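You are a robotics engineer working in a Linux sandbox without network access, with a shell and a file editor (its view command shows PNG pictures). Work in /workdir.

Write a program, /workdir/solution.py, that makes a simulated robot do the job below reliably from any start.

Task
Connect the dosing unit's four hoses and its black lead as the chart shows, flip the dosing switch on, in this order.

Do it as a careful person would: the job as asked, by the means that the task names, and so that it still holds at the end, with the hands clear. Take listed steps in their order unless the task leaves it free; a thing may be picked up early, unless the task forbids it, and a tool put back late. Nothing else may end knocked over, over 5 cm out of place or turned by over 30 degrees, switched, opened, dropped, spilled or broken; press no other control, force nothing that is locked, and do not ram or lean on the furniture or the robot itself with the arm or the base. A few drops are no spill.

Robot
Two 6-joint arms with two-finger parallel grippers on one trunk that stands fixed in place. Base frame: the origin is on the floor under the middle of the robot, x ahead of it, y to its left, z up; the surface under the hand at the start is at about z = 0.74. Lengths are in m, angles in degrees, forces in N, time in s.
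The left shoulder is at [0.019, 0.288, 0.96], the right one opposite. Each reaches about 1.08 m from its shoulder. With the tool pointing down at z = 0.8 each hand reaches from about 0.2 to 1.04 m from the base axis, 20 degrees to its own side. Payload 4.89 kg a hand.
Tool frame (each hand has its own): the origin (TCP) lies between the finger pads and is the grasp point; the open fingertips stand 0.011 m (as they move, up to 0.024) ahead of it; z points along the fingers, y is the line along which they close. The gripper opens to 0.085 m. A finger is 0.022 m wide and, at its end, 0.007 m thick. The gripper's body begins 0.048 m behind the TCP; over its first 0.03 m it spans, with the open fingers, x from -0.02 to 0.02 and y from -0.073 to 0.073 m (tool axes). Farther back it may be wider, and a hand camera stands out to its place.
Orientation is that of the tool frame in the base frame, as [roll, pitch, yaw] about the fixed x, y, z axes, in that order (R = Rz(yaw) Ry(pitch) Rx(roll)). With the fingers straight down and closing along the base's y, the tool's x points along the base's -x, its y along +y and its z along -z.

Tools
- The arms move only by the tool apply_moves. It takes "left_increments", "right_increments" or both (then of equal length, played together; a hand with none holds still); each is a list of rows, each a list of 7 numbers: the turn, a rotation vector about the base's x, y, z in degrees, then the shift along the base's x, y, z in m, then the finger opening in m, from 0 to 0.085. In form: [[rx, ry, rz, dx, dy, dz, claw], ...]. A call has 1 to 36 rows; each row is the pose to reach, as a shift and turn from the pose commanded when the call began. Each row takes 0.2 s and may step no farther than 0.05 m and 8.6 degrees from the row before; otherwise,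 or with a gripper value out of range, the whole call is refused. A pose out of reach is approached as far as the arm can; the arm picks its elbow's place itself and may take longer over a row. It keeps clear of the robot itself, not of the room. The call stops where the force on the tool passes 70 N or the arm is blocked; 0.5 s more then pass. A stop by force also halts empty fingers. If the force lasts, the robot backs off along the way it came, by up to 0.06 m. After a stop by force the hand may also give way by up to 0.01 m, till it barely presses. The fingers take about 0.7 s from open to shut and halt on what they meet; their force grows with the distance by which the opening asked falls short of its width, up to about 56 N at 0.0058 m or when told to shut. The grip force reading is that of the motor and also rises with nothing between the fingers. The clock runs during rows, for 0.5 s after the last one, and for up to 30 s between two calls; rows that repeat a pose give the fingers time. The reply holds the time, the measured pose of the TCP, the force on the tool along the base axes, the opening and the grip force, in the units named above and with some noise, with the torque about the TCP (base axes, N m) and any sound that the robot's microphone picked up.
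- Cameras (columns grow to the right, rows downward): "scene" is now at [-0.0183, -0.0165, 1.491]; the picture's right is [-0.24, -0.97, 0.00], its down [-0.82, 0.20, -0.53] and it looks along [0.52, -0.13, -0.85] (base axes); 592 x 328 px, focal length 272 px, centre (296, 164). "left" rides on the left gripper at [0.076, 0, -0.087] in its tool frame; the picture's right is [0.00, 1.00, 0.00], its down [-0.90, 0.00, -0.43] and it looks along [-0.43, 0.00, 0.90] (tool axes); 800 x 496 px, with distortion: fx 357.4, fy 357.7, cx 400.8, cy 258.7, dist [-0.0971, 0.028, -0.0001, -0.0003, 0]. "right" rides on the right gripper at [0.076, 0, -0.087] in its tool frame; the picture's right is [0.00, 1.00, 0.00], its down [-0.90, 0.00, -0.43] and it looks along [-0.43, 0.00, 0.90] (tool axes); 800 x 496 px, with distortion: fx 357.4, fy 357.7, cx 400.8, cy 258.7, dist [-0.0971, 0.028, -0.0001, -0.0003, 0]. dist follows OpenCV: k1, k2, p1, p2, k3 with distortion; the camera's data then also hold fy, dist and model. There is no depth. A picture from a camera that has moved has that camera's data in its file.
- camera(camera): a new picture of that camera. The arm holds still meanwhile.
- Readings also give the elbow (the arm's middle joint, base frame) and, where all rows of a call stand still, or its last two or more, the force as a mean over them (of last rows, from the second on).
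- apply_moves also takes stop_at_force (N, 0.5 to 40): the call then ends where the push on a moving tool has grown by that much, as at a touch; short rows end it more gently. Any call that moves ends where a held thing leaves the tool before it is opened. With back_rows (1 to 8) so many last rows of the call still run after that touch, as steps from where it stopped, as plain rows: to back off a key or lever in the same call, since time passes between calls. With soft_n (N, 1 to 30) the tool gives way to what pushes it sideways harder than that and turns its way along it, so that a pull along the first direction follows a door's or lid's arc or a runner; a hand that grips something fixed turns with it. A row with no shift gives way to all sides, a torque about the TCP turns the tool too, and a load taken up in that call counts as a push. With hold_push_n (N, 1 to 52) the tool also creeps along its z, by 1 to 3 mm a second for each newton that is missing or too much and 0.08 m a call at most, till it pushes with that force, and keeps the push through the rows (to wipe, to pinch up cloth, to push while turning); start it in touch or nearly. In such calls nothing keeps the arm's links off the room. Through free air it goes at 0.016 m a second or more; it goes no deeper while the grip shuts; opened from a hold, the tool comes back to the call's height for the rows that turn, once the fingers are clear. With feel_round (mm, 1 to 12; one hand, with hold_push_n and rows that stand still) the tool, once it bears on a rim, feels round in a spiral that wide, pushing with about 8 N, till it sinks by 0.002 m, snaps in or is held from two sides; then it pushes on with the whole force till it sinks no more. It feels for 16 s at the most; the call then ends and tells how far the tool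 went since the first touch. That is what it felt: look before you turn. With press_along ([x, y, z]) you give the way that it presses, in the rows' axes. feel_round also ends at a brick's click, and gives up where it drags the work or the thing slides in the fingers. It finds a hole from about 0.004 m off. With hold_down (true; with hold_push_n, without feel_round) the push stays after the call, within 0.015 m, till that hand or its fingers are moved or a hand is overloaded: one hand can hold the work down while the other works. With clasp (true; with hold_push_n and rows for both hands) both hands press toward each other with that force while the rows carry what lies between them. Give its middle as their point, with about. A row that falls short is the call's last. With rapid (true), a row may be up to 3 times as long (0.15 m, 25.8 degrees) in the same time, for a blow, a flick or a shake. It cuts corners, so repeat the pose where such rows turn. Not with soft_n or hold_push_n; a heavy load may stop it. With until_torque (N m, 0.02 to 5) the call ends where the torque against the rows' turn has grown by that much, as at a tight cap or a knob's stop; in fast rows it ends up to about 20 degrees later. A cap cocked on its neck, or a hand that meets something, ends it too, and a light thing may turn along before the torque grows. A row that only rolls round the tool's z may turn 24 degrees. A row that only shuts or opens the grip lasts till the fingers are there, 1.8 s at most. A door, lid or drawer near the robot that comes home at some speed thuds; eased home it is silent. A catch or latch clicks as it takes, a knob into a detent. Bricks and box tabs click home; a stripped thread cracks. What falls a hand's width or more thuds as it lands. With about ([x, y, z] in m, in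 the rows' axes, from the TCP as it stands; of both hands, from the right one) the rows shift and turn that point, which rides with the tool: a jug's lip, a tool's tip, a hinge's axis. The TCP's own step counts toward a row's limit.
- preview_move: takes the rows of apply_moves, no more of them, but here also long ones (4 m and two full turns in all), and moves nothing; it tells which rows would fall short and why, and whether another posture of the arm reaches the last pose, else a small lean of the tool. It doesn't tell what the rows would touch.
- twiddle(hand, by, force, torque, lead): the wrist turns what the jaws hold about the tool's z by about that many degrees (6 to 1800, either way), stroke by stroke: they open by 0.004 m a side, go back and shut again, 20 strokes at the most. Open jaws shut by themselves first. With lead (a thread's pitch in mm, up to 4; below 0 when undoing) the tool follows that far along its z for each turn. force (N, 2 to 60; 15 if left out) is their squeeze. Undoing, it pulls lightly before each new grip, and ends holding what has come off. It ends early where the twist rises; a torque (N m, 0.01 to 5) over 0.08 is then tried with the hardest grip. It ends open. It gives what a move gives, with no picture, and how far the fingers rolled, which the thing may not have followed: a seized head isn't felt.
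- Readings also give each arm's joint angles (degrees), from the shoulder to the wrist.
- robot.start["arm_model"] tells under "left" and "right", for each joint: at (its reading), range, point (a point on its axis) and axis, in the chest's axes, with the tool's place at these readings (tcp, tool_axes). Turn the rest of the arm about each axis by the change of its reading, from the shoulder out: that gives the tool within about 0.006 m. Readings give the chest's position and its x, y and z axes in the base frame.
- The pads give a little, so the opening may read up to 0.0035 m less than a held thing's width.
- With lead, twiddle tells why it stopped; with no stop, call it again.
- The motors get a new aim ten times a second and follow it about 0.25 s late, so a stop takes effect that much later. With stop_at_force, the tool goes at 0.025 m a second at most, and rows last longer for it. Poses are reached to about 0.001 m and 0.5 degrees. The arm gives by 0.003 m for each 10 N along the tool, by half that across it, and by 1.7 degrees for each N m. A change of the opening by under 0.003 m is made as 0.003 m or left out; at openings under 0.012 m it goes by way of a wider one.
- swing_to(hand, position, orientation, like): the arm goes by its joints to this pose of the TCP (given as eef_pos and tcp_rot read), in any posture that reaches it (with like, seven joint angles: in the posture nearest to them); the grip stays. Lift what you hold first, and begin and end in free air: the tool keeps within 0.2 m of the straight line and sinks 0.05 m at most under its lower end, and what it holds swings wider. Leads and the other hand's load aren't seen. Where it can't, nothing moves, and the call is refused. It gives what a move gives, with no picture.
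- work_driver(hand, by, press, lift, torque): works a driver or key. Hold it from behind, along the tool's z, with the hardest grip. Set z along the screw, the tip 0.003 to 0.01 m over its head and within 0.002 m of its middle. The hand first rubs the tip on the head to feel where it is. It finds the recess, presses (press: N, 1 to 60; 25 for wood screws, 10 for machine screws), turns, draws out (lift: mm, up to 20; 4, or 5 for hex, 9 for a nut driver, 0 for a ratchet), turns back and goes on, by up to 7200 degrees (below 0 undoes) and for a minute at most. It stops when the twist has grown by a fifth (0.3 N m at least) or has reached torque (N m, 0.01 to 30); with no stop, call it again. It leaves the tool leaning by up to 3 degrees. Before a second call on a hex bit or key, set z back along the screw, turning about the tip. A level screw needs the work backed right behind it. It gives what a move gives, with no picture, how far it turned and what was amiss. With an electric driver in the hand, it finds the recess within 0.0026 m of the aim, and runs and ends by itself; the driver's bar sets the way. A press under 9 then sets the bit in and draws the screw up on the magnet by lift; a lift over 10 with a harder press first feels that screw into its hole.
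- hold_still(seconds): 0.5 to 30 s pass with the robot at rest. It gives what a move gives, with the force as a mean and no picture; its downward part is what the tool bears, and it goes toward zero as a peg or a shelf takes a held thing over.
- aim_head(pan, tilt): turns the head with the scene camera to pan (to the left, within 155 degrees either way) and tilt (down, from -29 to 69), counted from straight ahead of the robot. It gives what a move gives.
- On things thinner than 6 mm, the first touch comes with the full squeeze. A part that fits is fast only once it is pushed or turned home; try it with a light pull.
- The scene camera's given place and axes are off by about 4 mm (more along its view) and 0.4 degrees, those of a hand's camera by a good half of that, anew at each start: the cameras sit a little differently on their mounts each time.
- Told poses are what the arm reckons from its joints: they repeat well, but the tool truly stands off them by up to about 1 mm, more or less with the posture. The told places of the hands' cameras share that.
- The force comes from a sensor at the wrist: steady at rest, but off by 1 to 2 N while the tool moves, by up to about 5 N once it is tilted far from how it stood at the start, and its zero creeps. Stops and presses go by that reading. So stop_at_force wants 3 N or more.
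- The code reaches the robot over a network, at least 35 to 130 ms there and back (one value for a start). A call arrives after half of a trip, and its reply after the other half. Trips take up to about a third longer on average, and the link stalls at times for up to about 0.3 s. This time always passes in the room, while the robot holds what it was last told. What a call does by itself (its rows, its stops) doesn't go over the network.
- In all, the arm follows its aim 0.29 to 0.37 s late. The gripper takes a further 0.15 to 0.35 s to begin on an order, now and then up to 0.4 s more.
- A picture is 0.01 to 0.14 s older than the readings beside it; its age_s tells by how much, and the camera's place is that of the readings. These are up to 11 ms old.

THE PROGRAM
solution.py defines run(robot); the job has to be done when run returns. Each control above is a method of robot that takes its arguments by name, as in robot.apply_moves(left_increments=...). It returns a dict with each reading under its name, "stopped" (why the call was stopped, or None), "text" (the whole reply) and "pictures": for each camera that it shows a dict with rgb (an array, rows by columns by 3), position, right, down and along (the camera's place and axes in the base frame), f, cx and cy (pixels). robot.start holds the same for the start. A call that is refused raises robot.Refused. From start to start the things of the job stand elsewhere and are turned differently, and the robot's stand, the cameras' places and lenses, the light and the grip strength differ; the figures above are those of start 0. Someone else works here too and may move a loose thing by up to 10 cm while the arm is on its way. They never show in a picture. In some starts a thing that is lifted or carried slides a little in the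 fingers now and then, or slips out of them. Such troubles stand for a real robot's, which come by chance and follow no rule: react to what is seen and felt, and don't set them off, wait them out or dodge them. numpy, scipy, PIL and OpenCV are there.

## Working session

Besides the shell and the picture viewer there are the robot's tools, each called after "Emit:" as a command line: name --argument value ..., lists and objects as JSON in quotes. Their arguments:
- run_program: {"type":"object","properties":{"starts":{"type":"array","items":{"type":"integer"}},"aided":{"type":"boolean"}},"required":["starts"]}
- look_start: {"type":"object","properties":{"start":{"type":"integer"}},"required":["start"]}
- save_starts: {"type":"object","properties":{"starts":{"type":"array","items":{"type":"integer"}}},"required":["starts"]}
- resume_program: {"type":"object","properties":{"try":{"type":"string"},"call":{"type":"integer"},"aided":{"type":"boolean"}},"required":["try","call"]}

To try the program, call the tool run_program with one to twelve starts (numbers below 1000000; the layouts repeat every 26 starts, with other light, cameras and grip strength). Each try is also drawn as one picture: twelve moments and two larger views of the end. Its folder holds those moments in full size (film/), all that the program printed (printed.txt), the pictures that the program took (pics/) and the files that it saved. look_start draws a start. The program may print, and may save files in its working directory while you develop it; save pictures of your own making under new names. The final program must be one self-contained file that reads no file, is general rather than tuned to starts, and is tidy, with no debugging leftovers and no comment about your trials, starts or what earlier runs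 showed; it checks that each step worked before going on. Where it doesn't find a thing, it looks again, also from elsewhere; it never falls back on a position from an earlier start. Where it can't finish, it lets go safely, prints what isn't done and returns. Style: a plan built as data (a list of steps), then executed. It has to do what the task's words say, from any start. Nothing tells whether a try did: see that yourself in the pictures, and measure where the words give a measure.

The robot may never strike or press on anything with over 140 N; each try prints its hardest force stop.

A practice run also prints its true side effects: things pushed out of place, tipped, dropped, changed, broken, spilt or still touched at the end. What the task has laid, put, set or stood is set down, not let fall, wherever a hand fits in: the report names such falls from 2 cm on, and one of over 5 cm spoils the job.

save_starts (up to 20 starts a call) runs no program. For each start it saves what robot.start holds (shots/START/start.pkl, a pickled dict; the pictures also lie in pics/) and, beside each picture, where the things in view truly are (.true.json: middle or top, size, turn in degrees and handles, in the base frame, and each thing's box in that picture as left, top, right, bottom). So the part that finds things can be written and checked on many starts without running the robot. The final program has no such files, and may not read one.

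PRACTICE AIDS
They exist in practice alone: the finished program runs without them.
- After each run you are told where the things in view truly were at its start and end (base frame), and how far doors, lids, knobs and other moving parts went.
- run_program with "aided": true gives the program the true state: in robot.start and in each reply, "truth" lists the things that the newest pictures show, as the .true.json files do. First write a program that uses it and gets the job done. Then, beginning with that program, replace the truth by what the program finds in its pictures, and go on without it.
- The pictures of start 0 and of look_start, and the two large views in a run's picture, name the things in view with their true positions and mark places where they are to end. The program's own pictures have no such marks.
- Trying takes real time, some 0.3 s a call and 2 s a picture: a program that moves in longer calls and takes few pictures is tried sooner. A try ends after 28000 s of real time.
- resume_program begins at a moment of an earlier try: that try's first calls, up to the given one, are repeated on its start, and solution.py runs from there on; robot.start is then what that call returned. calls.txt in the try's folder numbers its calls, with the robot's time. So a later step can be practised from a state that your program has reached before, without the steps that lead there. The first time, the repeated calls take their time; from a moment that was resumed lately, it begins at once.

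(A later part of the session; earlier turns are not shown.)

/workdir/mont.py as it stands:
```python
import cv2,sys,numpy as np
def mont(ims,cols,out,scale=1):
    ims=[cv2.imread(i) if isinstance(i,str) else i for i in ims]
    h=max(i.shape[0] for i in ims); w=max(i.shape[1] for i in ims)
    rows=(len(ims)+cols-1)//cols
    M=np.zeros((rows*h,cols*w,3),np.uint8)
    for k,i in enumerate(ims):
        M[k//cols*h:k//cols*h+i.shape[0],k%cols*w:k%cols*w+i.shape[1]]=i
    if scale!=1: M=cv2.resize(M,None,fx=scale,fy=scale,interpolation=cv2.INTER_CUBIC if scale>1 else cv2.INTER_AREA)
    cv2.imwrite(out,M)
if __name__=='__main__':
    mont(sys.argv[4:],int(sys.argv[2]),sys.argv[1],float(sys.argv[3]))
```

```bash
cd /workdir; grep -v '^#' runs/024_start7/log.txt | cut -c1-260 | head -70; grep -B6 -A1 'TROUBLE' runs/024_start7/log.txt | grep '^#' | sed -n 5,14p | cut -c1-200
```

```text
pack detergent pack OUT [-0.0021 -0.001   0.    ] 0.6075224876403809
pack rinse aid pack OUT [-0.0019 -0.      0.    ] 0.6142473220825195
row [ 0.5033 -0.1145  0.7845] {'left': array([ 0.0017, -0.0005,  0.0011]), 'right': array([-0.0007,  0.0009,  0.0024])}
map 1 [('red', [([0.454, -0.201], -83), ([0.406, 0.258], 98)]), ('red', [([0.285, -0.208], -93), ([0.268, 0.254], 93)]), ('blue', [([0.365, -0.286], -94), ([0.356, 0.174], 101)]), ('blue', [([0.34, -0.182], -86), ([0.31, 0.279], 94)]), ('black', [([0.319, -0.3
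option red [0.4089 0.2347 0.7435] cover 0.0 [0.0, np.float64(0.1), np.float64(0.13), np.float64(0.16)]
option red [0.2692 0.2302 0.7435] cover 0.0 [0.0, np.float64(0.1), np.float64(0.13), np.float64(0.16)]
option blue [0.3603 0.151  0.7435] cover 0.0 [0.0, np.float64(0.1), np.float64(0.13), np.float64(0.16)]
option blue [0.3118 0.2551 0.7435] cover 0.0 [0.0, np.float64(0.1), np.float64(0.13), np.float64(0.16)]
option black [0.3005 0.101  0.7435] cover 0.0 [np.float64(0.17), np.float64(0.26), np.float64(0.3), np.float64(0.36)]
pinch red behind 0.000 tilt 0 cost 0.00 [0.4122 0.2604 0.7485] [0.0066 0.0025 0.    ] clarity 0.92
down left [-0.0004  0.0003 -0.0005]
map 2 [('red', [([0.515, 0.694], -91), ([0.528, 1.159], 90)]), ('red', [([0.284, -0.209], -93), ([0.268, 0.254], 93)]), ('blue', [([0.365, -0.286], -94), ([0.356, 0.174], 101)]), ('blue', [([0.339, -0.182], -87), ([0.31, 0.28], 93)]), ('black', [([0.318, -0.33
option red [0.269  0.2309 0.7435] cover 0.0 [np.float64(0.0), np.float64(0.1), np.float64(0.13), np.float64(0.16)]
option blue [0.36   0.1506 0.7435] cover 0.0 [np.float64(0.0), np.float64(0.1), np.float64(0.13), np.float64(0.16)]
option blue [0.3115 0.2565 0.7435] cover 0.0 [np.float64(0.0), np.float64(0.1), np.float64(0.13), np.float64(0.16)]
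option black [0.3005 0.1021 0.7435] cover 0.0 [np.float64(0.15), np.float64(0.22), np.float64(0.31), np.float64(0.34)]
pinch red behind 0.000 tilt 12 cost 0.00 [0.2742 0.255  0.7485] [0.0066 0.0006 0.    ] clarity 0.86
down left [ 0.0007 -0.0001  0.0004]
map 3 [('red', [([0.515, 0.695], -92), ([0.528, 1.159], 90)]), ('red', [([0.273, 0.696], -89)]), ('blue', [([0.365, -0.285], -93), ([0.356, 0.174], 101)]), ('blue', [([0.34, -0.181], -86), ([0.31, 0.279], 94)]), ('black', [([0.318, -0.334], -88), ([0.303, 0.12
map 4 [('red', [([0.515, 0.695], -91), ([0.528, 1.159], 90)]), ('red', [([0.273, 0.696], -89)]), ('blue', [([0.365, -0.285], -94), ([0.356, 0.174], 101)]), ('blue', [([0.339, -0.182], -87), ([0.31, 0.279], 94)]), ('black', [([0.319, -0.334], -88), ([0.302, 0.1
map 5 [('red', [([0.514, 0.694], -91), ([0.528, 1.159], 90)]), ('red', [([0.272, 0.696], -89)]), ('blue', [([0.339, -0.182], -87), ([0.31, 0.28], 94)]), ('blue', [([0.365, -0.285], -93), ([0.355, 0.174], 101)]), ('black', [([0.318, -0.334], -89), ([0.302, 0.12
option blue [0.3115 0.2562 0.7435] cover 0.0 [np.float64(0.0), np.float64(0.1), np.float64(0.13), np.float64(0.16)]
option blue [0.3599 0.1512 0.7435] cover 0.0 [np.float64(0.0), np.float64(0.1), np.float64(0.13), np.float64(0.16)]
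option black [0.303  0.1048 0.7435] cover 0.0 [np.float64(0.11), np.float64(0.13), np.float64(0.16), np.float64(0.19)]
pinch blue behind 0.000 tilt 12 cost 0.00 [0.3165 0.2801 0.7485] [0.0069 0.0004 0.    ] clarity 0.84
down left [0.0004 0.0003 0.0001]
map 6 [('red', [([0.515, 0.695], -91), ([0.528, 1.16], 90)]), ('red', [([0.273, 0.696], -89)]), ('blue', [([0.391, 0.695], -92), ([0.397, 1.159], 91)]), ('blue', [([0.365, -0.285], -93), ([0.356, 0.175], 101)]), ('black', [([0.319, -0.335], -88), ([0.302, 0.12
map 7 [('red', [([0.515, 0.694], -91), ([0.528, 1.159], 90)]), ('blue', [([0.391, 0.694], -92), ([0.397, 1.158], 91)]), ('blue', [([0.365, -0.286], -94), ([0.356, 0.174], 101)]), ('black', [([0.318, -0.334], -88), ([0.302, 0.126], 89)])]
map 8 [('red', [([0.515, 0.695], -91), ([0.528, 1.159], 90)]), ('red', [([0.273, 0.696], -89)]), ('blue', [([0.391, 0.695], -92), ([0.397, 1.159], 91)]), ('blue', [([0.365, -0.285], -94), ([0.356, 0.174], 101)]), ('black', [([0.319, -0.334], -89), ([0.302, 0.1
option blue [0.3597 0.1542 0.7435] cover 0.0 [np.float64(0.0), np.float64(0.1), np.float64(0.13), np.float64(0.16)]
option black [0.3044 0.1041 0.7435] cover 0.0 [np.float64(0.0), np.float64(0.1), np.float64(0.13), np.float64(0.16)]
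pinch blue behind 0.000 tilt 0 cost 0.00 [0.362  0.1756 0.7485] [0.0065 0.0014 0.    ] clarity 0.89
down left [0.0003 0.0005 0.0008]
map 9 [('red', [([0.515, 0.695], -92), ([0.528, 1.159], 90)]), ('red', [([0.272, 0.696], -89)]), ('blue', [([0.452, 0.695], -91), ([0.463, 1.16], 91)]), ('blue', [([0.39, 0.695], -91), ([0.397, 1.159], 91)]), ('black', [([0.319, -0.334], -88), ([0.302, 0.125],
map 10 [('red', [([0.515, 0.695], -91), ([0.528, 1.159], 90)]), ('blue', [([0.452, 0.695], -91), ([0.463, 1.159], 91)]), ('blue', [([0.39, 0.695], -92), ([0.396, 1.159], 91)]), ('black', [([0.318, -0.334], -89), ([0.301, 0.127], 90)])]
map 11 [('red', [([0.515, 0.695], -92), ([0.528, 1.159], 90)]), ('red', [([0.273, 0.696], -89)]), ('blue', [([0.452, 0.696], -91), ([0.463, 1.16], 90)]), ('blue', [([0.391, 0.695], -92), ([0.397, 1.159], 91)]), ('black', [([0.319, -0.334], -88), ([0.303, 0.124
option black [0.3004 0.1047 0.7435] cover 0.0 [np.float64(0.0), np.float64(0.1), np.float64(0.13), np.float64(0.16)]
pinch black behind 0.000 tilt 0 cost 0.00 [0.2978 0.1405 0.7485] [-0.0048  0.0161  0.    ] clarity 0.16
TROUBLE a black hose is no longer where it lay 4, -0.1, -0.2]
right_moment: [0.0, 0.07, -0.03]
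right_grip_width: 0.0851
right_grip_force: 0.0
right_joint angles: [-36.1, -22.3, 0.0, 124.1, 101.6, 89.7, -35.9]
right_elbow: [-0.0661, -0.319, 1.3529]
left joints allow a turn about the tool's z of: [290.0, -60.0]
chest position: [0.0, -0.0002, 0.96]
chest axes: [[1.0, 0.0, 0.0001], [0.0, 1.0, 0.0], [-0.0001, 0.0, 1.0]]
head pan, tilt: [-6.5, 56.0]
map 12 [('red', [([0.515, 0.694], -91), ([0.528, 1.159], 90)]), ('blue', [([0.452, 0.695], -91), ([0.463, 1.16], 90)]), ('blue', [([0.391, 0.694], -92), ([0.396, 1.159], 91)]), ('black', [([0.318, -0.334], -88), ([0.303, 0.125], 85)])]
map 13 [('red', [([0.515, 0.694], -91), ([0.528, 1.159], 90)]), ('red', [([0.273, 0.696], -89)]), ('blue', [([0.452, 0.695], -91), ([0.463, 1.159], 90)]), ('blue', [([0.39, 0.695], -91), ([0.397, 1.158], 91)]), ('black', [([0.318, -0.334], -89), ([0.302, 0.125
map 14 [('red', [([0.515, 0.695], -92), ([0.528, 1.159], 90)]), ('red', [([0.273, 0.696], -89)]), ('blue', [([0.452, 0.696], -91), ([0.463, 1.16], 90)]), ('blue', [([0.391, 0.695], -92), ([0.396, 1.159], 91)]), ('black', [([0.319, -0.334], -88), ([0.302, 0.124
option black [0.3044 0.1046 0.7435] cover 0.0 [np.float64(0.1), np.float64(0.13), np.float64(0.16), np.float64(0.19)]
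pinch black behind 0.042 tilt 0 cost 0.10 [0.3032 0.0864 0.7435] [ 0.0027 -0.0006  0.    ] clarity 0.66
down left [ 0.      0.0001 -0.0001]
TROUBLE the left fingers have not got what they were to take 0.28, 0.45, 0.31]
right_moment: [-0.07, 0.06, -0.04]
right_grip_width: 0.0851
right_grip_force: 0.1
right_joint angles: [-36.0, -22.2, 0.0, 124.2, 101.8, 89.6, -35.9]
right_elbow: [-0.066, -0.3199, 1.353]
left joints allow a turn about the tool's z of: [290.0, -50.0]
chest position: [0.0001, -0.0002, 0.96]
chest axes: [[1.0, 0.0, 0.0], [0.0, 1.0, 0.0], [0.0, 0.0, 1.0]]
head pan, tilt: [-6.5, 56.0]
map 15 [('red', [([0.515, 0.695], -91), ([0.528, 1.159], 90)]), ('blue', [([0.452, 0.695], -91), ([0.463, 1.159], 91)]), ('blue', [([0.39, 0.694], -91), ([0.396, 1.159], 91)]), ('black', [([0.318, -0.334], -88), ([0.306, 0.125], 82)])]
map 16 [('red', [([0.515, 0.695], -92), ([0.528, 1.159], 90)]), ('red', [([0.273, 0.696], -89)]), ('blue', [([0.452, 0.696], -91), ([0.463, 1.16], 90)]), ('blue', [([0.391, 0.695], -92), ([0.397, 1.159], 91)]), ('black', [([0.318, -0.335], -88), ([0.305, 0.125
map 17 [('red', [([0.515, 0.695], -91), ([0.528, 1.159], 90)]), ('red', [([0.273, 0.696], -89)]), ('blue', [([0.452, 0.695], -91), ([0.463, 1.159], 91)]), ('blue', [([0.391, 0.695], -92), ([0.396, 1.159], 91)]), ('black', [([0.318, -0.335], -88), ([0.305, 0.12
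option black [0.3024 0.1035 0.7435] cover 0.0 [np.float64(0.13), np.float64(0.16), np.float64(0.19), np.float64(0.22)]
pinch black behind 0.053 tilt 0 cost 0.13 [0.3011 0.0737 0.7435] [-0.  0.  0.] clarity 0.63
down left [-0.     -0.0005  0.0003]
#132 t317.9 rt317 l [0.3032, 0.0865, 0.7644] [179.9, -0.3, -97.7] F[0.4, 0.0, 0.3] w0.0148 stopped in row 6 (left hand): the force on the tool changed by as much as was asked; the commanded pose now l
#133 t319.4 rt319 l [0.3032, 0.0865, 0.7643] [179.9, -0.3, -97.7] F[0.6, 0.4, -0.1] w0.0025
#134 t320.6 rt321 l [0.3031, 0.0866, 0.7643] [179.9, -0.3, -97.7] F[0.8, -0.1, 0.1] w0.0304
#155 t372.8 rt369 l [0.3016, 0.0733, 0.7856] [-179.8, 0.3, -107.0] F[-0.1, -0.5, -0.2] w0.0144
#156 t374.7 rt371 l [0.3011, 0.0732, 0.7648] [179.8, -0.3, -107.0] F[0.3, 0.1, 0.2] w0.0144
#157 t376.1 rt373 l [0.3011, 0.0732, 0.7648] [179.8, -0.3, -107.5] F[0.2, -0.1, 0.1] w0.0032
#158 t377.6 rt375 l [0.3011, 0.0732, 0.7649] [179.8, -0.3, -107.5] F[0.0, 0.1, 0.1] w0.0304
#179 t429.7 rt425 l [0.2958, 0.0506, 0.7871] [-179.9, 0.0, -103.3] F[0.5, -0.3, 0.6] w0.0152
#180 t431.5 rt427 l [0.2953, 0.0518, 0.7644] [-179.9, 0.0, -103.3] F[0.6, 0.2, 0.8] w0.0152
#181 t432.8 rt429 l [0.2953, 0.0518, 0.7644] [-179.9, 0.0, -103.8] F[0.9, -0.4, 0.4] w0.0036
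```

```bash
cd /workdir && python3 mont.py v/a.png 2 0.8 runs/024_start7/map0[1-6].png runs/024_start15/map0[1-4].png; ls runs/024_start7 runs/024_start15
```

```text
runs/024_start15:
calls.txt
film
film.png
log.txt
map01.png
map02.png
map03.png
map04.png
map05.png
map06.png
map07.png
map08.png
pics
printed.txt
solution.py

runs/024_start7:
calls.txt
film
film.png
log.txt
map01.png
map02.png
map03.png
map04.png
map05.png
map06.png
map07.png
map08.png
map09.png
map10.png
map11.png
map12.png
map13.png
map14.png
map15.png
map16.png
map17.png
map18.png
map19.png
map20.png
map21.png
map22.png
map23.png
pics
printed.txt
solution.py
```

View /workdir/v/a.png

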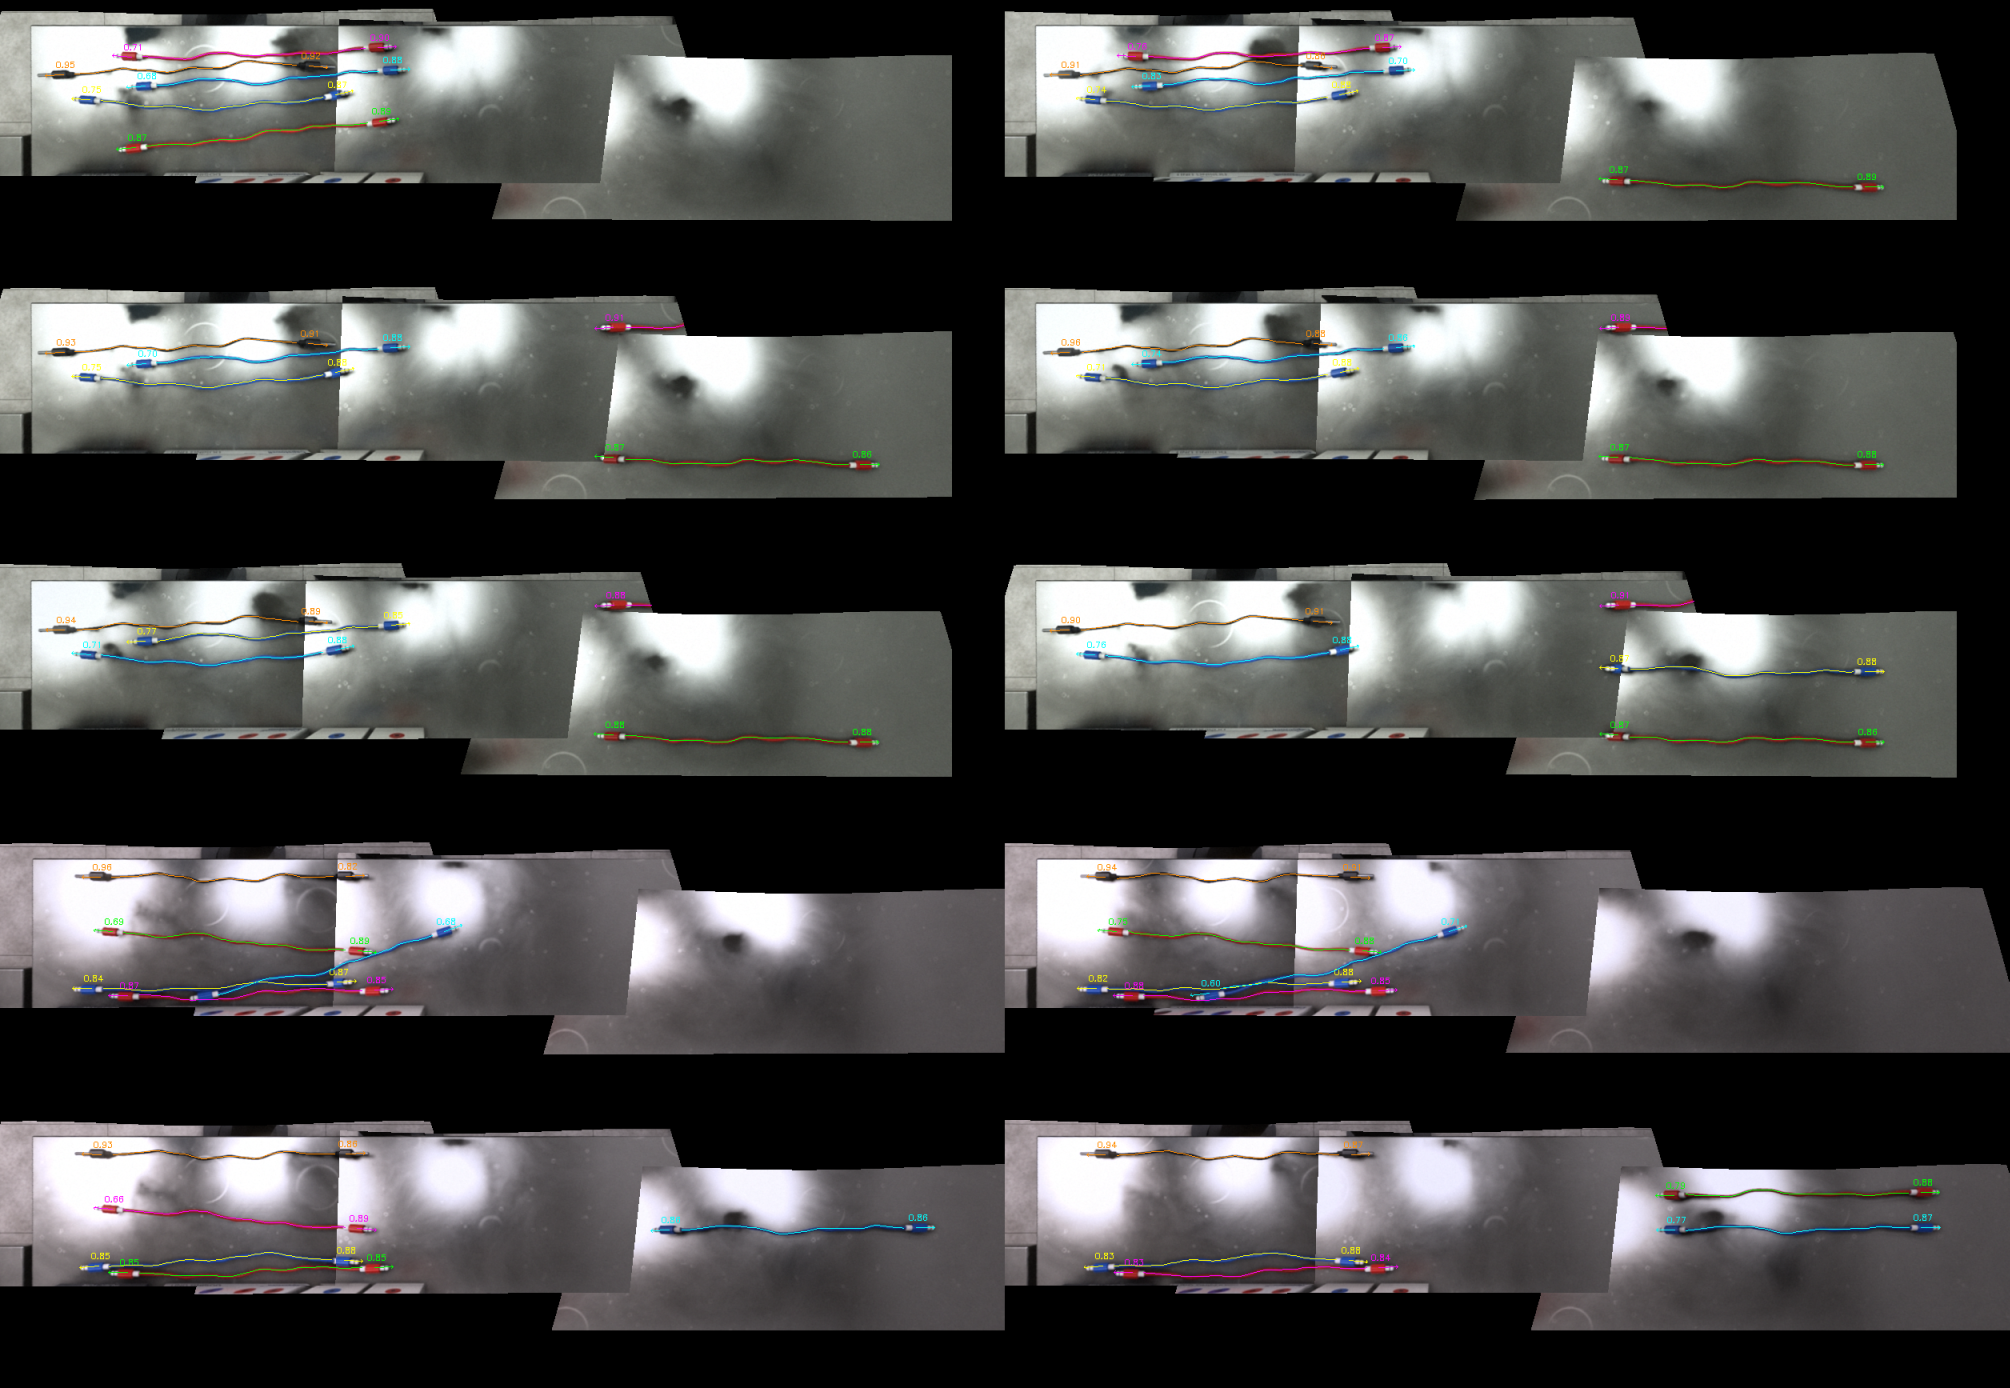

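```bash
cd /workdir && ls && cat build.sh && cat src/a_head.py && cat src/b_vision.py
```

```text
__pycache__
build.sh
exp1.py
exp2.py
exp3.py
exp4.py
exp5.py
exp6.py
exp_base.py
geo.py
lib.py
mont.py
pics
runs
shots
solution.py
src
src_old
start0
t1.py
t2.py
t3.py
t4.py
t5.py
t6.py
t7.py
v
#!/bin/bash
cd /workdir; cat src/[a-y]_*.py src/z_dev.py $1 > solution.py; python3 -m py_compile solution.py && wc -l solution.py
"""Connect a dosing unit's four hoses and its probe lead as its chart shows, then switch it on."""
from dataclasses import dataclass

import cv2
import numpy as np
from scipy.spatial.transform import Rotation

X, Y, Z = np.eye(3)

# The bench and the things on it (m).
TABLE = 0.74
TABLE_DEPTH = 0.285            # free top between the fronts of the boxes and the near edge
BODY_RADIUS = 0.0085           # of a coupling or plug, which is held by its body
TUBE_RADIUS = 0.0035
COLLAR_END = 0.0235            # from the middle of the body back to where the tube begins
BODY_END = 0.0135              # from the middle of the body to either of its ends
TIP = {'red': 0.0275, 'blue': 0.0275, 'black': 0.0435}
HOSE_LENGTH = 0.42
HOSE_COUNT = {'red': 2, 'blue': 2, 'black': 1}
LYING = TABLE + BODY_RADIUS
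SOCKET_HEIGHT = TABLE + 0.0445
DISC_RADIUS = 0.013

# Each socket's colour and its distance to the left of the dosing switch.
SOCKETS = {
    'detergent pack OUT': ('red', 0.408),
    'rinse aid pack OUT': ('blue', 0.307),
    'detergent IN': ('red', 0.208),
    'detergent OUT': ('red', 0.160),
    'rinse aid IN': ('blue', 0.103),
    'rinse aid OUT': ('blue', 0.055),
    'unit PROBE': ('black', 0.0),
    'injector WASH': ('red', -0.091),
    'injector RINSE': ('blue', -0.146),
    'injector PROBE': ('black', -0.201),
}
PACKS = ('detergent pack OUT', 'rinse aid pack OUT')
PACK_WIDTH = 0.096
FIXED_SPAN = (-0.24, 0.25)     # of the injector and the dosing unit, to the left of the switch
SWITCH_BACK = 0.061            # from the unit's front to the switch's pivot
SWITCH_TOP = TABLE + 0.128
BAY = (0.13, 0.22)             # where a hose's right end is laid for the right hand: left, out

# The hands.
HANDS = ('left', 'right')
SIDE = {'left': 1, 'right': -1}
WIDE_OPEN = 0.085
AJAR = 0.03
FINGER_TIP = np.array([0.0, 0.0, 0.0235])     # of nearly shut fingers, in tool axes
FINGER_WIDTH = 0.022
TILT = 23.0                    # lean away from the nose that keeps the gripper off the tall packs
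SEAT = np.array([-0.0029, 0.0, 0.0218])       # the middle of a held body, in tool axes
NOSE = np.array([-np.cos(np.radians(TILT)), 0.0, np.sin(np.radians(TILT))])
TRAVEL_HEIGHT = TABLE + 0.21
NEAREST_WRIST, FARTHEST_WRIST = 0.287, 0.89
NEAREST_TO_TRUNK = 0.24


class Trouble(Exception):
    """A step has not worked out; the job looks again and tries anew."""


def unit(vector):
    return vector / np.linalg.norm(vector, axis=-1, keepdims=True)


def heading(yaw):
    """The level unit vectors that point at these angles (degrees) from the base's x."""
    angle = np.radians(yaw)
    return np.stack([np.cos(angle), np.sin(angle), np.zeros_like(angle)], axis=-1)


def yaw_of(vector):
    return np.degrees(np.arctan2(vector[1], vector[0]))


def at_height(point, z):
    return np.array([point[0], point[1], z])


# ---------------------------------------------------------------- pictures

class View:
    """A hand camera's picture, with the means to look up points of the room in it."""

    FINGER_ROW = 0.1           # below this slope from the camera's axis the fingers hide the room

    def __init__(self, picture, shift=0.0):
        self.eye = np.array(picture['position'], float) + shift
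        self.axes = np.array([picture[name] for name in ('right', 'down', 'along')], float)
        self.focal = np.array([picture['f'], picture.get('fy', picture['f'])], float)
        self.centre = np.array([picture['cx'], picture['cy']], float)
        self.dist = np.array(picture.get('dist', np.zeros(5)), float)
        rgb = cv2.GaussianBlur(np.asarray(picture['rgb'], np.float32), (0, 0), 0.6)
        pixels = rgb.reshape(-1, 3)[::7]
        grey = np.ptp(pixels, axis=1) < 0.35 * pixels.max(axis=1)
        cast = np.median(pixels[grey], axis=0) + 1 if grey.any() else np.ones(3)
        r, g, b = np.moveaxis(rgb * (cast.mean() / cast).astype(np.float32), 2, 0)
        dark = -np.log(np.maximum(np.maximum(r, g), b) + 8)
        self.layers = {
            'red': np.clip((r - np.maximum(g, b)) / (r + 20), 0, 1),
            'blue': np.clip((b - np.maximum(r, 0.6 * g)) / (b + 20), 0, 1),
            'black': 1.5 * dark - 0.75 * cv2.GaussianBlur(dark, (0, 0), 5),
            'white': 0.7 * np.log(np.minimum(np.minimum(r, g), b) + 20),
        }

    def slopes(self, points):
        local = (points - self.eye) @ self.axes.T
        return local[..., :2] / np.maximum(local[..., 2:], 1e-3)

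    def project(self, points):
        slopes = np.clip(self.slopes(points), -3, 3)
        x, y = slopes[..., 0], slopes[..., 1]
        k1, k2, p1, p2, k3 = self.dist
        r2 = x * x + y * y
        radial = 1 + r2 * (k1 + r2 * (k2 + r2 * k3))
        bent = np.stack([x * radial + 2 * p1 * x * y + p2 * (r2 + 2 * x * x),
                         y * radial + 2 * p2 * x * y + p1 * (r2 + 2 * y * y)], axis=-1)
        return bent * self.focal + self.centre

    def sees(self, points):
        pixel = self.project(points)
        size = np.array(self.layers['red'].shape[::-1])
        inside = ((pixel > 2) & (pixel < size - 3)).all(axis=-1)
        return inside & (self.slopes(points)[..., 1] < self.FINGER_ROW)

    def sample(self, layer, points):
        """The values of a layer at a two-dimensional array of points."""
        return cv2.remap(self.layers[layer], self.project(points).astype(np.float32), None,
                         cv2.INTER_LINEAR, borderMode=cv2.BORDER_REPLICATE)

    def margin(self, point, stage):
        """How far to either side of an edge to look, from a coarse stage (0) to the finest (1)."""
        finest = max(1.4 * np.linalg.norm(point - self.eye) / self.focal[0], 0.0011)
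        return 0.003 + stage * (finest - 0.003)


def disc(diameter):
    return cv2.getStructuringElement(cv2.MORPH_ELLIPSE, (diameter, diameter))


def maximise(score, spreads, rounds, count=240):
    """Search round zero for the offsets that score(offsets, stage) likes best, coarse to fine."""
    random = np.random.default_rng(0)
    best, spread = np.zeros(len(spreads)), np.array(spreads, float)
    for stage in np.linspace(0, 1, rounds):
        trials = best + spread * random.standard_normal((count, len(best)))
        trials[0] = best
        elite = trials[np.argsort(-score(trials, stage))[:count // 12]]
        best, spread = elite.mean(axis=0), 0.35 * spread + 0.8 * elite.std(axis=0)
    return best, float(score(best[None], 1.0)[0])


def camera_shift(sightings):
    """How far a camera sits off its told place (tool axes), from where its open fingers show."""
    tip, half, gap, thick = 0.011, 0.0105, WIDE_OPEN / 2, 0.007
    edges = []
    for way in (-1, 1):
        edges += [(half, way * (gap + y), tip - 0.0003, 0.8, 0, 0.6) for y in (0.002, 0.0035, 0.005)]
        edges += [(x, way * gap, tip, 0, -0.9 * way, 0.45) for x in np.linspace(-0.007, 0.007, 4)]
        edges += [(-half, way * gap, z, -0.6, -0.8 * way, 0) for z in np.linspace(-0.022, 0.007, 5)]
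        edges += [(half, way * (gap + thick), z, 0.3, 0.95 * way, 0) for z in (0.005, 0.007, 0.009)]
    points, outward = np.split(np.array(edges), 2, axis=1)

    def score(offsets, stage):
        margin = (0.003 - 0.0025 * stage) * outward
        steps = [view.sample('black', pose.to_base(points - offsets[:, None] - margin))
                 - view.sample('black', pose.to_base(points - offsets[:, None] + margin))
                 for view, pose in sightings]
        return np.tanh(np.array(steps) / 1.5).mean(axis=(0, 2))

    shift, clarity = maximise(score, [0.002, 0.002, 0.003], 8)
    return shift if clarity > 0.25 and np.linalg.norm(shift) < 0.012 else np.zeros(3)


# ---------------------------------------------------------------- sockets

def socket_score(view, colour, centres, margin):
    """How well a disc with a dark hole, facing the robot, shows at each of these centres."""
    angles = np.radians(np.arange(0, 360, 15))
    ring = np.outer(np.cos(angles), Y) + np.outer(np.sin(angles), Z)

    def circle(layer, radius):
        return view.sample(layer, centres[:, None] + radius * ring)

    rim = circle(colour, DISC_RADIUS - margin) - circle(colour, DISC_RADIUS + margin)
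    if colour == 'black':
        return np.tanh(rim / 0.35).mean(axis=1)
    hole = circle(colour, 0.0085) - circle(colour, 0.003)
    return 0.8 * np.tanh(rim / 0.5).mean(axis=1) + 0.2 * np.tanh(hole / 0.4).mean(axis=1)


def fit_socket(view, colour, guess, reach):
    """The socket's mouth within reach of the guess, and how clearly it shows."""
    steps = np.arange(-reach, reach + 1e-6, 0.002)
    grid = guess + (steps[:, None, None] * X + steps[None, :, None] * Y).reshape(-1, 3)
    start = grid[np.argmax(socket_score(view, colour, grid, 0.003))]

    def score(offsets, stage):
        return socket_score(view, colour, start + offsets @ [X, Y], view.margin(start, stage))

    offset, clarity = maximise(score, [0.002, 0.0015], 5, 120)
    return start + offset @ [X, Y], clarity


def find_row(views):
    """The point of the boxes' fronts under the switch, from the pattern of coloured sockets."""
    step = 0.003
    xs, ys = np.arange(0.3, 0.9, step), np.arange(-0.8, 0.7, step)
    grid = np.stack(np.broadcast_arrays(xs[:, None], ys[None], SOCKET_HEIGHT), axis=-1)
    clarity = {}
    for colour in ('red', 'blue'):
        clarity[colour] = np.zeros(grid.shape[:2], np.float32)
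        for view in views:
            near = cv2.dilate(view.sample(colour, grid), disc(7)) > 0.3
            rows, columns = np.nonzero(near & view.sees(grid))
            for part in np.array_split(np.arange(len(rows)), len(rows) // 8000 + 1):
                if len(part):
                    cells = rows[part], columns[part]
                    found = socket_score(view, colour, grid[cells], 0.003)
                    clarity[colour][cells] = np.maximum(clarity[colour][cells], found)
        clarity[colour] = cv2.dilate(clarity[colour], disc(3))
    fixed = [socket for name, socket in SOCKETS.items() if name not in PACKS and socket[0] != 'black']
    pattern = np.mean([np.roll(clarity[colour], -round(left / step), axis=1)
                       for colour, left in fixed], axis=0)
    pattern = cv2.GaussianBlur(pattern, (0, 0), 0.8)
    cell = np.unravel_index(np.argmax(pattern), pattern.shape)
    return grid[cell] if pattern[cell] > 0.3 else None


# ---------------------------------------------------------------- couplings and plugs

def edge_model(colour):
    """The edges of a coupling or plug, as groups of points: (layer, sign of the step, points).

    A point is: place along the axis, radius when seen from behind, radius when seen from ahead,
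    angle round the axis from the line of sight, and the way across the edge (sideways, lengthways).
    A sign of 0 stands for an edge that may be lighter or darker than what lies beside it.
    """
    def side(first, last, count, radius, ways=(-1, 1)):
        return [(s, radius, radius, 90 * way, way, 0)
                for s in np.linspace(first, last, count) for way in ways]

    def rim(s, behind, ahead, angles, way):
        return [(s, behind, ahead, angle, 0, way) for angle in angles]

    body, collar, nose, pin = BODY_RADIUS - 0.0002, 0.00525, 0.00475, 0.00275
    groups = [(colour, 1, side(-0.011, 0.011, 7, body, [way])) for way in (-1, 1)]
    if colour == 'black':
        groups += [(colour, 1, side(-0.0225, -0.019, 2, collar) + side(-0.040, -0.029, 3, pin)),
                   (colour, 1, rim(BODY_END, body, -body, (-45, -30, 30, 45), 1)),
                   (colour, 1, rim(BODY_END + 0.001, body, pin, (-10, 0, 10), 1)),
                   (colour, 0, side(0.026, 0.041, 4, pin) + rim(TIP[colour], pin, -pin, (0,), 1))]
    else:
        groups += [(colour, 1, side(-0.036, -0.029, 3, TUBE_RADIUS)
                    + rim(-COLLAR_END, TUBE_RADIUS, collar, (-15, 15), 1)),
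                   (colour, 1, rim(BODY_END, body, nose, (-20, 0, 20), 1)),
                   (colour, 1, rim(-BODY_END, collar, body, (-25, 0, 25), -1)),
                   ('white', 0, side(-0.022, -0.018, 2, collar) + side(0.0195, 0.0245, 2, nose)
                    + rim(-BODY_END, collar, body, (-15, 15), 1) + rim(BODY_END, body, nose, (-10, 10), 1))]
    return [(layer, sign, np.array(points).T) for layer, sign, points in groups]


EDGES = {colour: edge_model(colour) for colour in TIP}


@dataclass(eq=False)
class End:
    """A coupling or plug: the middle of its body, the way its nose points, how clearly it shows."""
    colour: str
    centre: np.ndarray
    axis: np.ndarray
    clarity: float = 0.0


def end_score(view, colour, centres, axes, margin):
    """How well the edges of a coupling or plug show at each of these poses."""
    sight = unit(view.eye - centres)
    across = unit(np.cross(axes, sight))
    facing = np.cross(across, axes)
    slant = np.sum(axes * sight, axis=1, keepdims=True)
    stretch = 1 / np.maximum(np.sqrt(1 - slant ** 2), 0.4)
    merits = []
    for layer, sign, (s, behind, ahead, angle, sideways, lengthways) in EDGES[colour]:
        radius = np.where(slant < 0, behind, ahead)
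        middle = (centres[:, None] + s[:, None] * axes[:, None]
                  + (radius * np.sin(np.radians(angle)))[..., None] * across[:, None]
                  + (radius * np.cos(np.radians(angle)))[..., None] * facing[:, None])
        out = margin * (sideways[:, None] * across[:, None] + lengthways[:, None] * (stretch * axes)[:, None])
        step = view.sample(layer, middle - out) - view.sample(layer, middle + out)
        merits.append(np.tanh((step if sign else np.abs(step)) / 0.35).mean(axis=1))
    return 0.6 * np.mean(merits, axis=0) + 0.4 * np.min(merits, axis=0)


def fit_end(view, guess, shift, turn, lift=0.0, nod=0.0):
    """Refine an end's pose; the arguments tell how far off the guess may be (m and degrees)."""
    left = unit(np.cross(Z, guess.axis))
    up = np.cross(guess.axis, left)
    level = np.cross(left, Z)

    def poses(offsets):
        return (guess.centre + offsets[:, :3] @ [level, left, Z],
                unit(guess.axis + np.radians(offsets[:, 3:]) @ [left, up]))

    def score(offsets, stage):
        return end_score(view, guess.colour, *poses(offsets), view.margin(guess.centre, stage))

    offset, clarity = maximise(score, [shift, shift, lift, turn, nod], 8)
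    centres, axes = poses(offset[None])
    return End(guess.colour, centres[0], axes[0], clarity)


def search_end(view, colour, near, yaws, reach):
    """The best fitting end that lies on the table within reach of a point, at one of these yaws."""
    steps = np.arange(-reach, reach + 1e-6, 0.003)
    dx, dy, yaw = (values.ravel() for values in np.meshgrid(steps, steps, yaws))
    centres = at_height(near, LYING) + np.outer(dx, X) + np.outer(dy, Y)
    scores = end_score(view, colour, centres, heading(yaw), 0.003)
    best = np.argmax(scores)
    if scores[best] < 0.35:
        return End(colour, centres[best], heading(yaw[best]))
    turned = np.argmax(np.where(heading(yaw) @ heading(yaw[best]) < 0, scores, -1))
    return max((fit_end(view, End(colour, centres[k], heading(yaw[k])), 0.002, 6)
                for k in {best, turned} if scores[k] > scores[best] - 0.3), key=lambda end: end.clarity)


def fit_tube(view, colour, point, axis):
    """The middle and the direction of a tube that passes near the point, and how clearly it shows."""
    side = np.cross(Z, axis)
    along = np.linspace(-0.015, 0.015, 9)[:, None]

    def score(offsets, stage):
        middles = point + along * axis + (offsets[:, :1] + offsets[:, 1:] * along.T)[..., None] * side
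        inner = view.sample(colour, middles)
        return np.min([np.tanh((inner - view.sample(colour, middles + way * 0.0055 * side)) / 0.35).mean(axis=1)
                       for way in (-1, 1)], axis=0) - 20 * np.abs(offsets[:, 0])

    (shift, slope), clarity = maximise(score, [0.003, 0.1], 5)
    return point + shift * side, unit(axis + slope * side), clarity


# ---------------------------------------------------------------- the table top

@dataclass(eq=False)
class Hose:
    """A loose hose or lead: the course of its tube from right to left, and its ends if they show."""
    colour: str
    path: np.ndarray
    ends: dict

    @classmethod
    def along(cls, path, first, last=None):
        if path[0, 1] > path[-1, 1]:
            return cls(first.colour, path[::-1], {'right': last, 'left': first})
        return cls(first.colour, path, {'right': first, 'left': last})

    @property
    def outline(self):
        """Discs (x, y, radius) that together cover it as seen from above."""
        discs = [(*point[:2], TUBE_RADIUS) for point in self.path]
        for end in filter(None, self.ends.values()):
            discs += [(*(end.centre + s * end.axis)[:2], BODY_RADIUS if abs(s) < BODY_END else 0.005)
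                      for s in np.arange(-COLLAR_END, TIP[self.colour], 0.004)]
        return np.array(discs)


class TableMap:
    """The top of the table as the given views show it, and the hoses that lie on it."""

    STEP = 0.0015
    CLEAR_END = 0.45

    def __init__(self, views, row, free):
        """free(points) tells where on the table a loose hose can lie."""
        self.views = views
        self.origin = np.array([row[0] - TABLE_DEPTH - 0.04, row[1] - 0.34, TABLE + TUBE_RADIUS])
        rows, columns = np.mgrid[:round(0.52 / self.STEP), :round((1.33 - self.origin[1]) / self.STEP)]
        self.grid = self.origin + self.STEP * (rows[..., None] * X + columns[..., None] * Y)
        distances = np.array([np.where(view.sees(self.grid),
                                       np.linalg.norm(self.grid - view.eye, axis=-1), np.inf)
                              for view in views])
        self.source = distances.argmin(axis=0)
        self.valid = np.isfinite(distances.min(axis=0)) & free(self.grid)
        self.tubes, self.bodies = {}, {}
        for colour in TIP:
            layers = [view.sample(colour, self.grid) for view in views]
            self.tubes[colour] = self.merge(
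                [np.tanh(cv2.morphologyEx(layer, cv2.MORPH_TOPHAT, disc(11)) / 0.35) for layer in layers])
            self.bodies[colour] = self.merge(
                [cv2.erode(cv2.morphologyEx(layer, cv2.MORPH_TOPHAT, disc(23)), disc(7)) for layer in layers])
        coloured = cv2.dilate(np.maximum(self.tubes['red'], self.tubes['blue']), disc(5))
        self.tubes['black'] *= 1 - 0.7 * coloured
        self.bodies['black'] *= np.maximum(self.bodies['red'], self.bodies['blue']) < 0.1

    def merge(self, maps):
        return np.where(self.valid, np.choose(self.source, maps), 0).astype(np.float32)

    def lookup(self, values, points):
        cells = np.rint((points - self.origin)[..., :2] / self.STEP).astype(int)
        cells = np.clip(cells, 0, np.array(values.shape) - 1)
        return values[cells[..., 0], cells[..., 1]]

    def ends(self, colour):
        """All ends of this colour that show, the clearest first."""
        thick = cv2.GaussianBlur(self.bodies[colour], (0, 0), 1.5)
        peaks = np.argwhere((thick == cv2.dilate(thick, disc(13))) & (thick > 0.15))
        peaks = sorted(map(tuple, peaks), key=lambda cell: -thick[cell])[:16]
        found = [search_end(view, colour, self.grid[cell], np.arange(0, 360, 12), 0.012)
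                 for cell in peaks for view in self.views if view.sees(self.grid[cell])]
        ends = []
        for end in sorted(found, key=lambda end: -end.clarity):
            if end.clarity > self.CLEAR_END and all(
                    np.linalg.norm(end.centre - other.centre) > 0.015 for other in ends):
                ends.append(end)
        return ends

    def follow(self, end, others):
        """Follow the tube from an end. Gives its likeliest course and those to the other ends."""
        pace, turns = 0.006, np.arange(-21, 22, 7.0)
        paths = at_height(end.centre - COLLAR_END * end.axis, self.origin[2])[None, None]
        yaws, scores = np.array([yaw_of(-end.axis)]), np.zeros(1)
        likeliest, joins = (0.0, paths[0]), {}
        for count in range(1, round(1.12 * HOSE_LENGTH / pace)):
            parent, turn = (values.ravel() for values in np.meshgrid(np.arange(len(yaws)), turns))
            yaws = yaws[parent] + turn
            ahead = pace * heading(yaws)
            tips = paths[parent, -1] + ahead
            seen = np.mean([self.lookup(self.tubes[end.colour], tips - part * ahead)
                            for part in (0, 0.5)], axis=0)
            scores = scores[parent] + seen - 0.35 - 0.35 * (turn / turns[-1]) ** 2
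            order = np.argsort(-scores)
            states = np.column_stack([tips[order, :2] / 0.002, yaws[order] / 10]).round()
            keep = order[np.sort(np.unique(states, axis=0, return_index=True)[1])[:300]]
            paths = np.concatenate([paths[parent[keep]], tips[keep, None]], axis=1)
            yaws, scores = yaws[keep], scores[keep]
            if count * pace <= HOSE_LENGTH and scores[0] > likeliest[0]:
                likeliest = scores[0], paths[0]
            for other in others if count * pace > 0.88 * HOSE_LENGTH else ():
                gap = (paths[:, -1] - (other.centre - COLLAR_END * other.axis))[:, :2]
                meets = np.flatnonzero((np.linalg.norm(gap, axis=1) < 0.007)
                                       & (heading(yaws) @ other.axis > 0.75))
                if len(meets):
                    merit = scores[meets[0]] / count - 3 * abs(count * pace - HOSE_LENGTH)
                    if merit > joins.get(other, (0.0,))[0]:
                        joins[other] = merit, paths[meets[0]]
        return likeliest[1], joins

    def hoses(self, counts, ignore):
        """The loose hoses, so many of each colour at most; ignore(end) leaves ends out."""
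        ends = {colour: self.ends(colour) for colour in TIP}
        ends['black'] = [plug for plug in ends['black'] if all(
            np.linalg.norm(plug.centre - end.centre - part * end.axis) > 0.0135
            for end in ends['red'] + ends['blue'] for part in (-0.03, -0.015, 0, 0.015))][:6]
        return [hose for colour, count in counts.items() if count for hose in self.join(
            [end for end in ends[colour] if not ignore(end)])[:count]]

    def join(self, ends):
        """Pair ends of one colour up by their tubes; the surest hoses come first."""
        traces = {end: self.follow(end, [other for other in ends if other is not end]) for end in ends}
        pairs = [(merit * end.clarity * other.clarity, end, other, path)
                 for end in ends for other, (merit, path) in traces[end][1].items()]
        hoses = []
        for _, end, other, path in sorted(pairs, key=lambda pair: -pair[0]):
            if end in ends and other in ends:
                ends = [left for left in ends if left not in (end, other)]
                hoses.append(Hose.along(path, end, other))
        return hoses + [Hose.along(traces[end][0], end) for end in ends
                        if end.clarity > 0.65 and len(traces[end][0]) > 8]

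    def lies_under(self, hose, other):
        """Whether the other hose, of another colour, shows on top where the two cross."""
        if hose.colour == other.colour:
            return False
        fine = np.concatenate([hose.path[:-1] + part * np.diff(hose.path, axis=0) for part in (0, 0.33, 0.67)])
        gaps = np.linalg.norm(fine[:, None, :2] - other.outline[:, :2], axis=-1).min(axis=1)
        crossings = fine[gaps < 0.0033]
        if not len(crossings):
            return False
        own, others = (0.5 if colour == 'black' else self.lookup(self.tubes[colour], crossings).mean()
                       for colour in (hose.colour, other.colour))
        return own < others

    def strays(self, hoses):
        """Discs on all that is red or blue and belongs to none of these hoses."""
        coloured = cv2.erode(np.maximum(self.tubes['red'], self.tubes['blue']), disc(3))[::2, ::2]
        points = self.grid[::2, ::2][coloured > 0.6][:, :2]
        for discs in (hose.outline for hose in hoses):
            gaps = np.linalg.norm(points[:, None] - discs[:, :2], axis=-1) - discs[:, 2]
            points = points[gaps.min(axis=1) > 0.005]
        return np.column_stack([points, np.full(len(points), 0.002)])
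```

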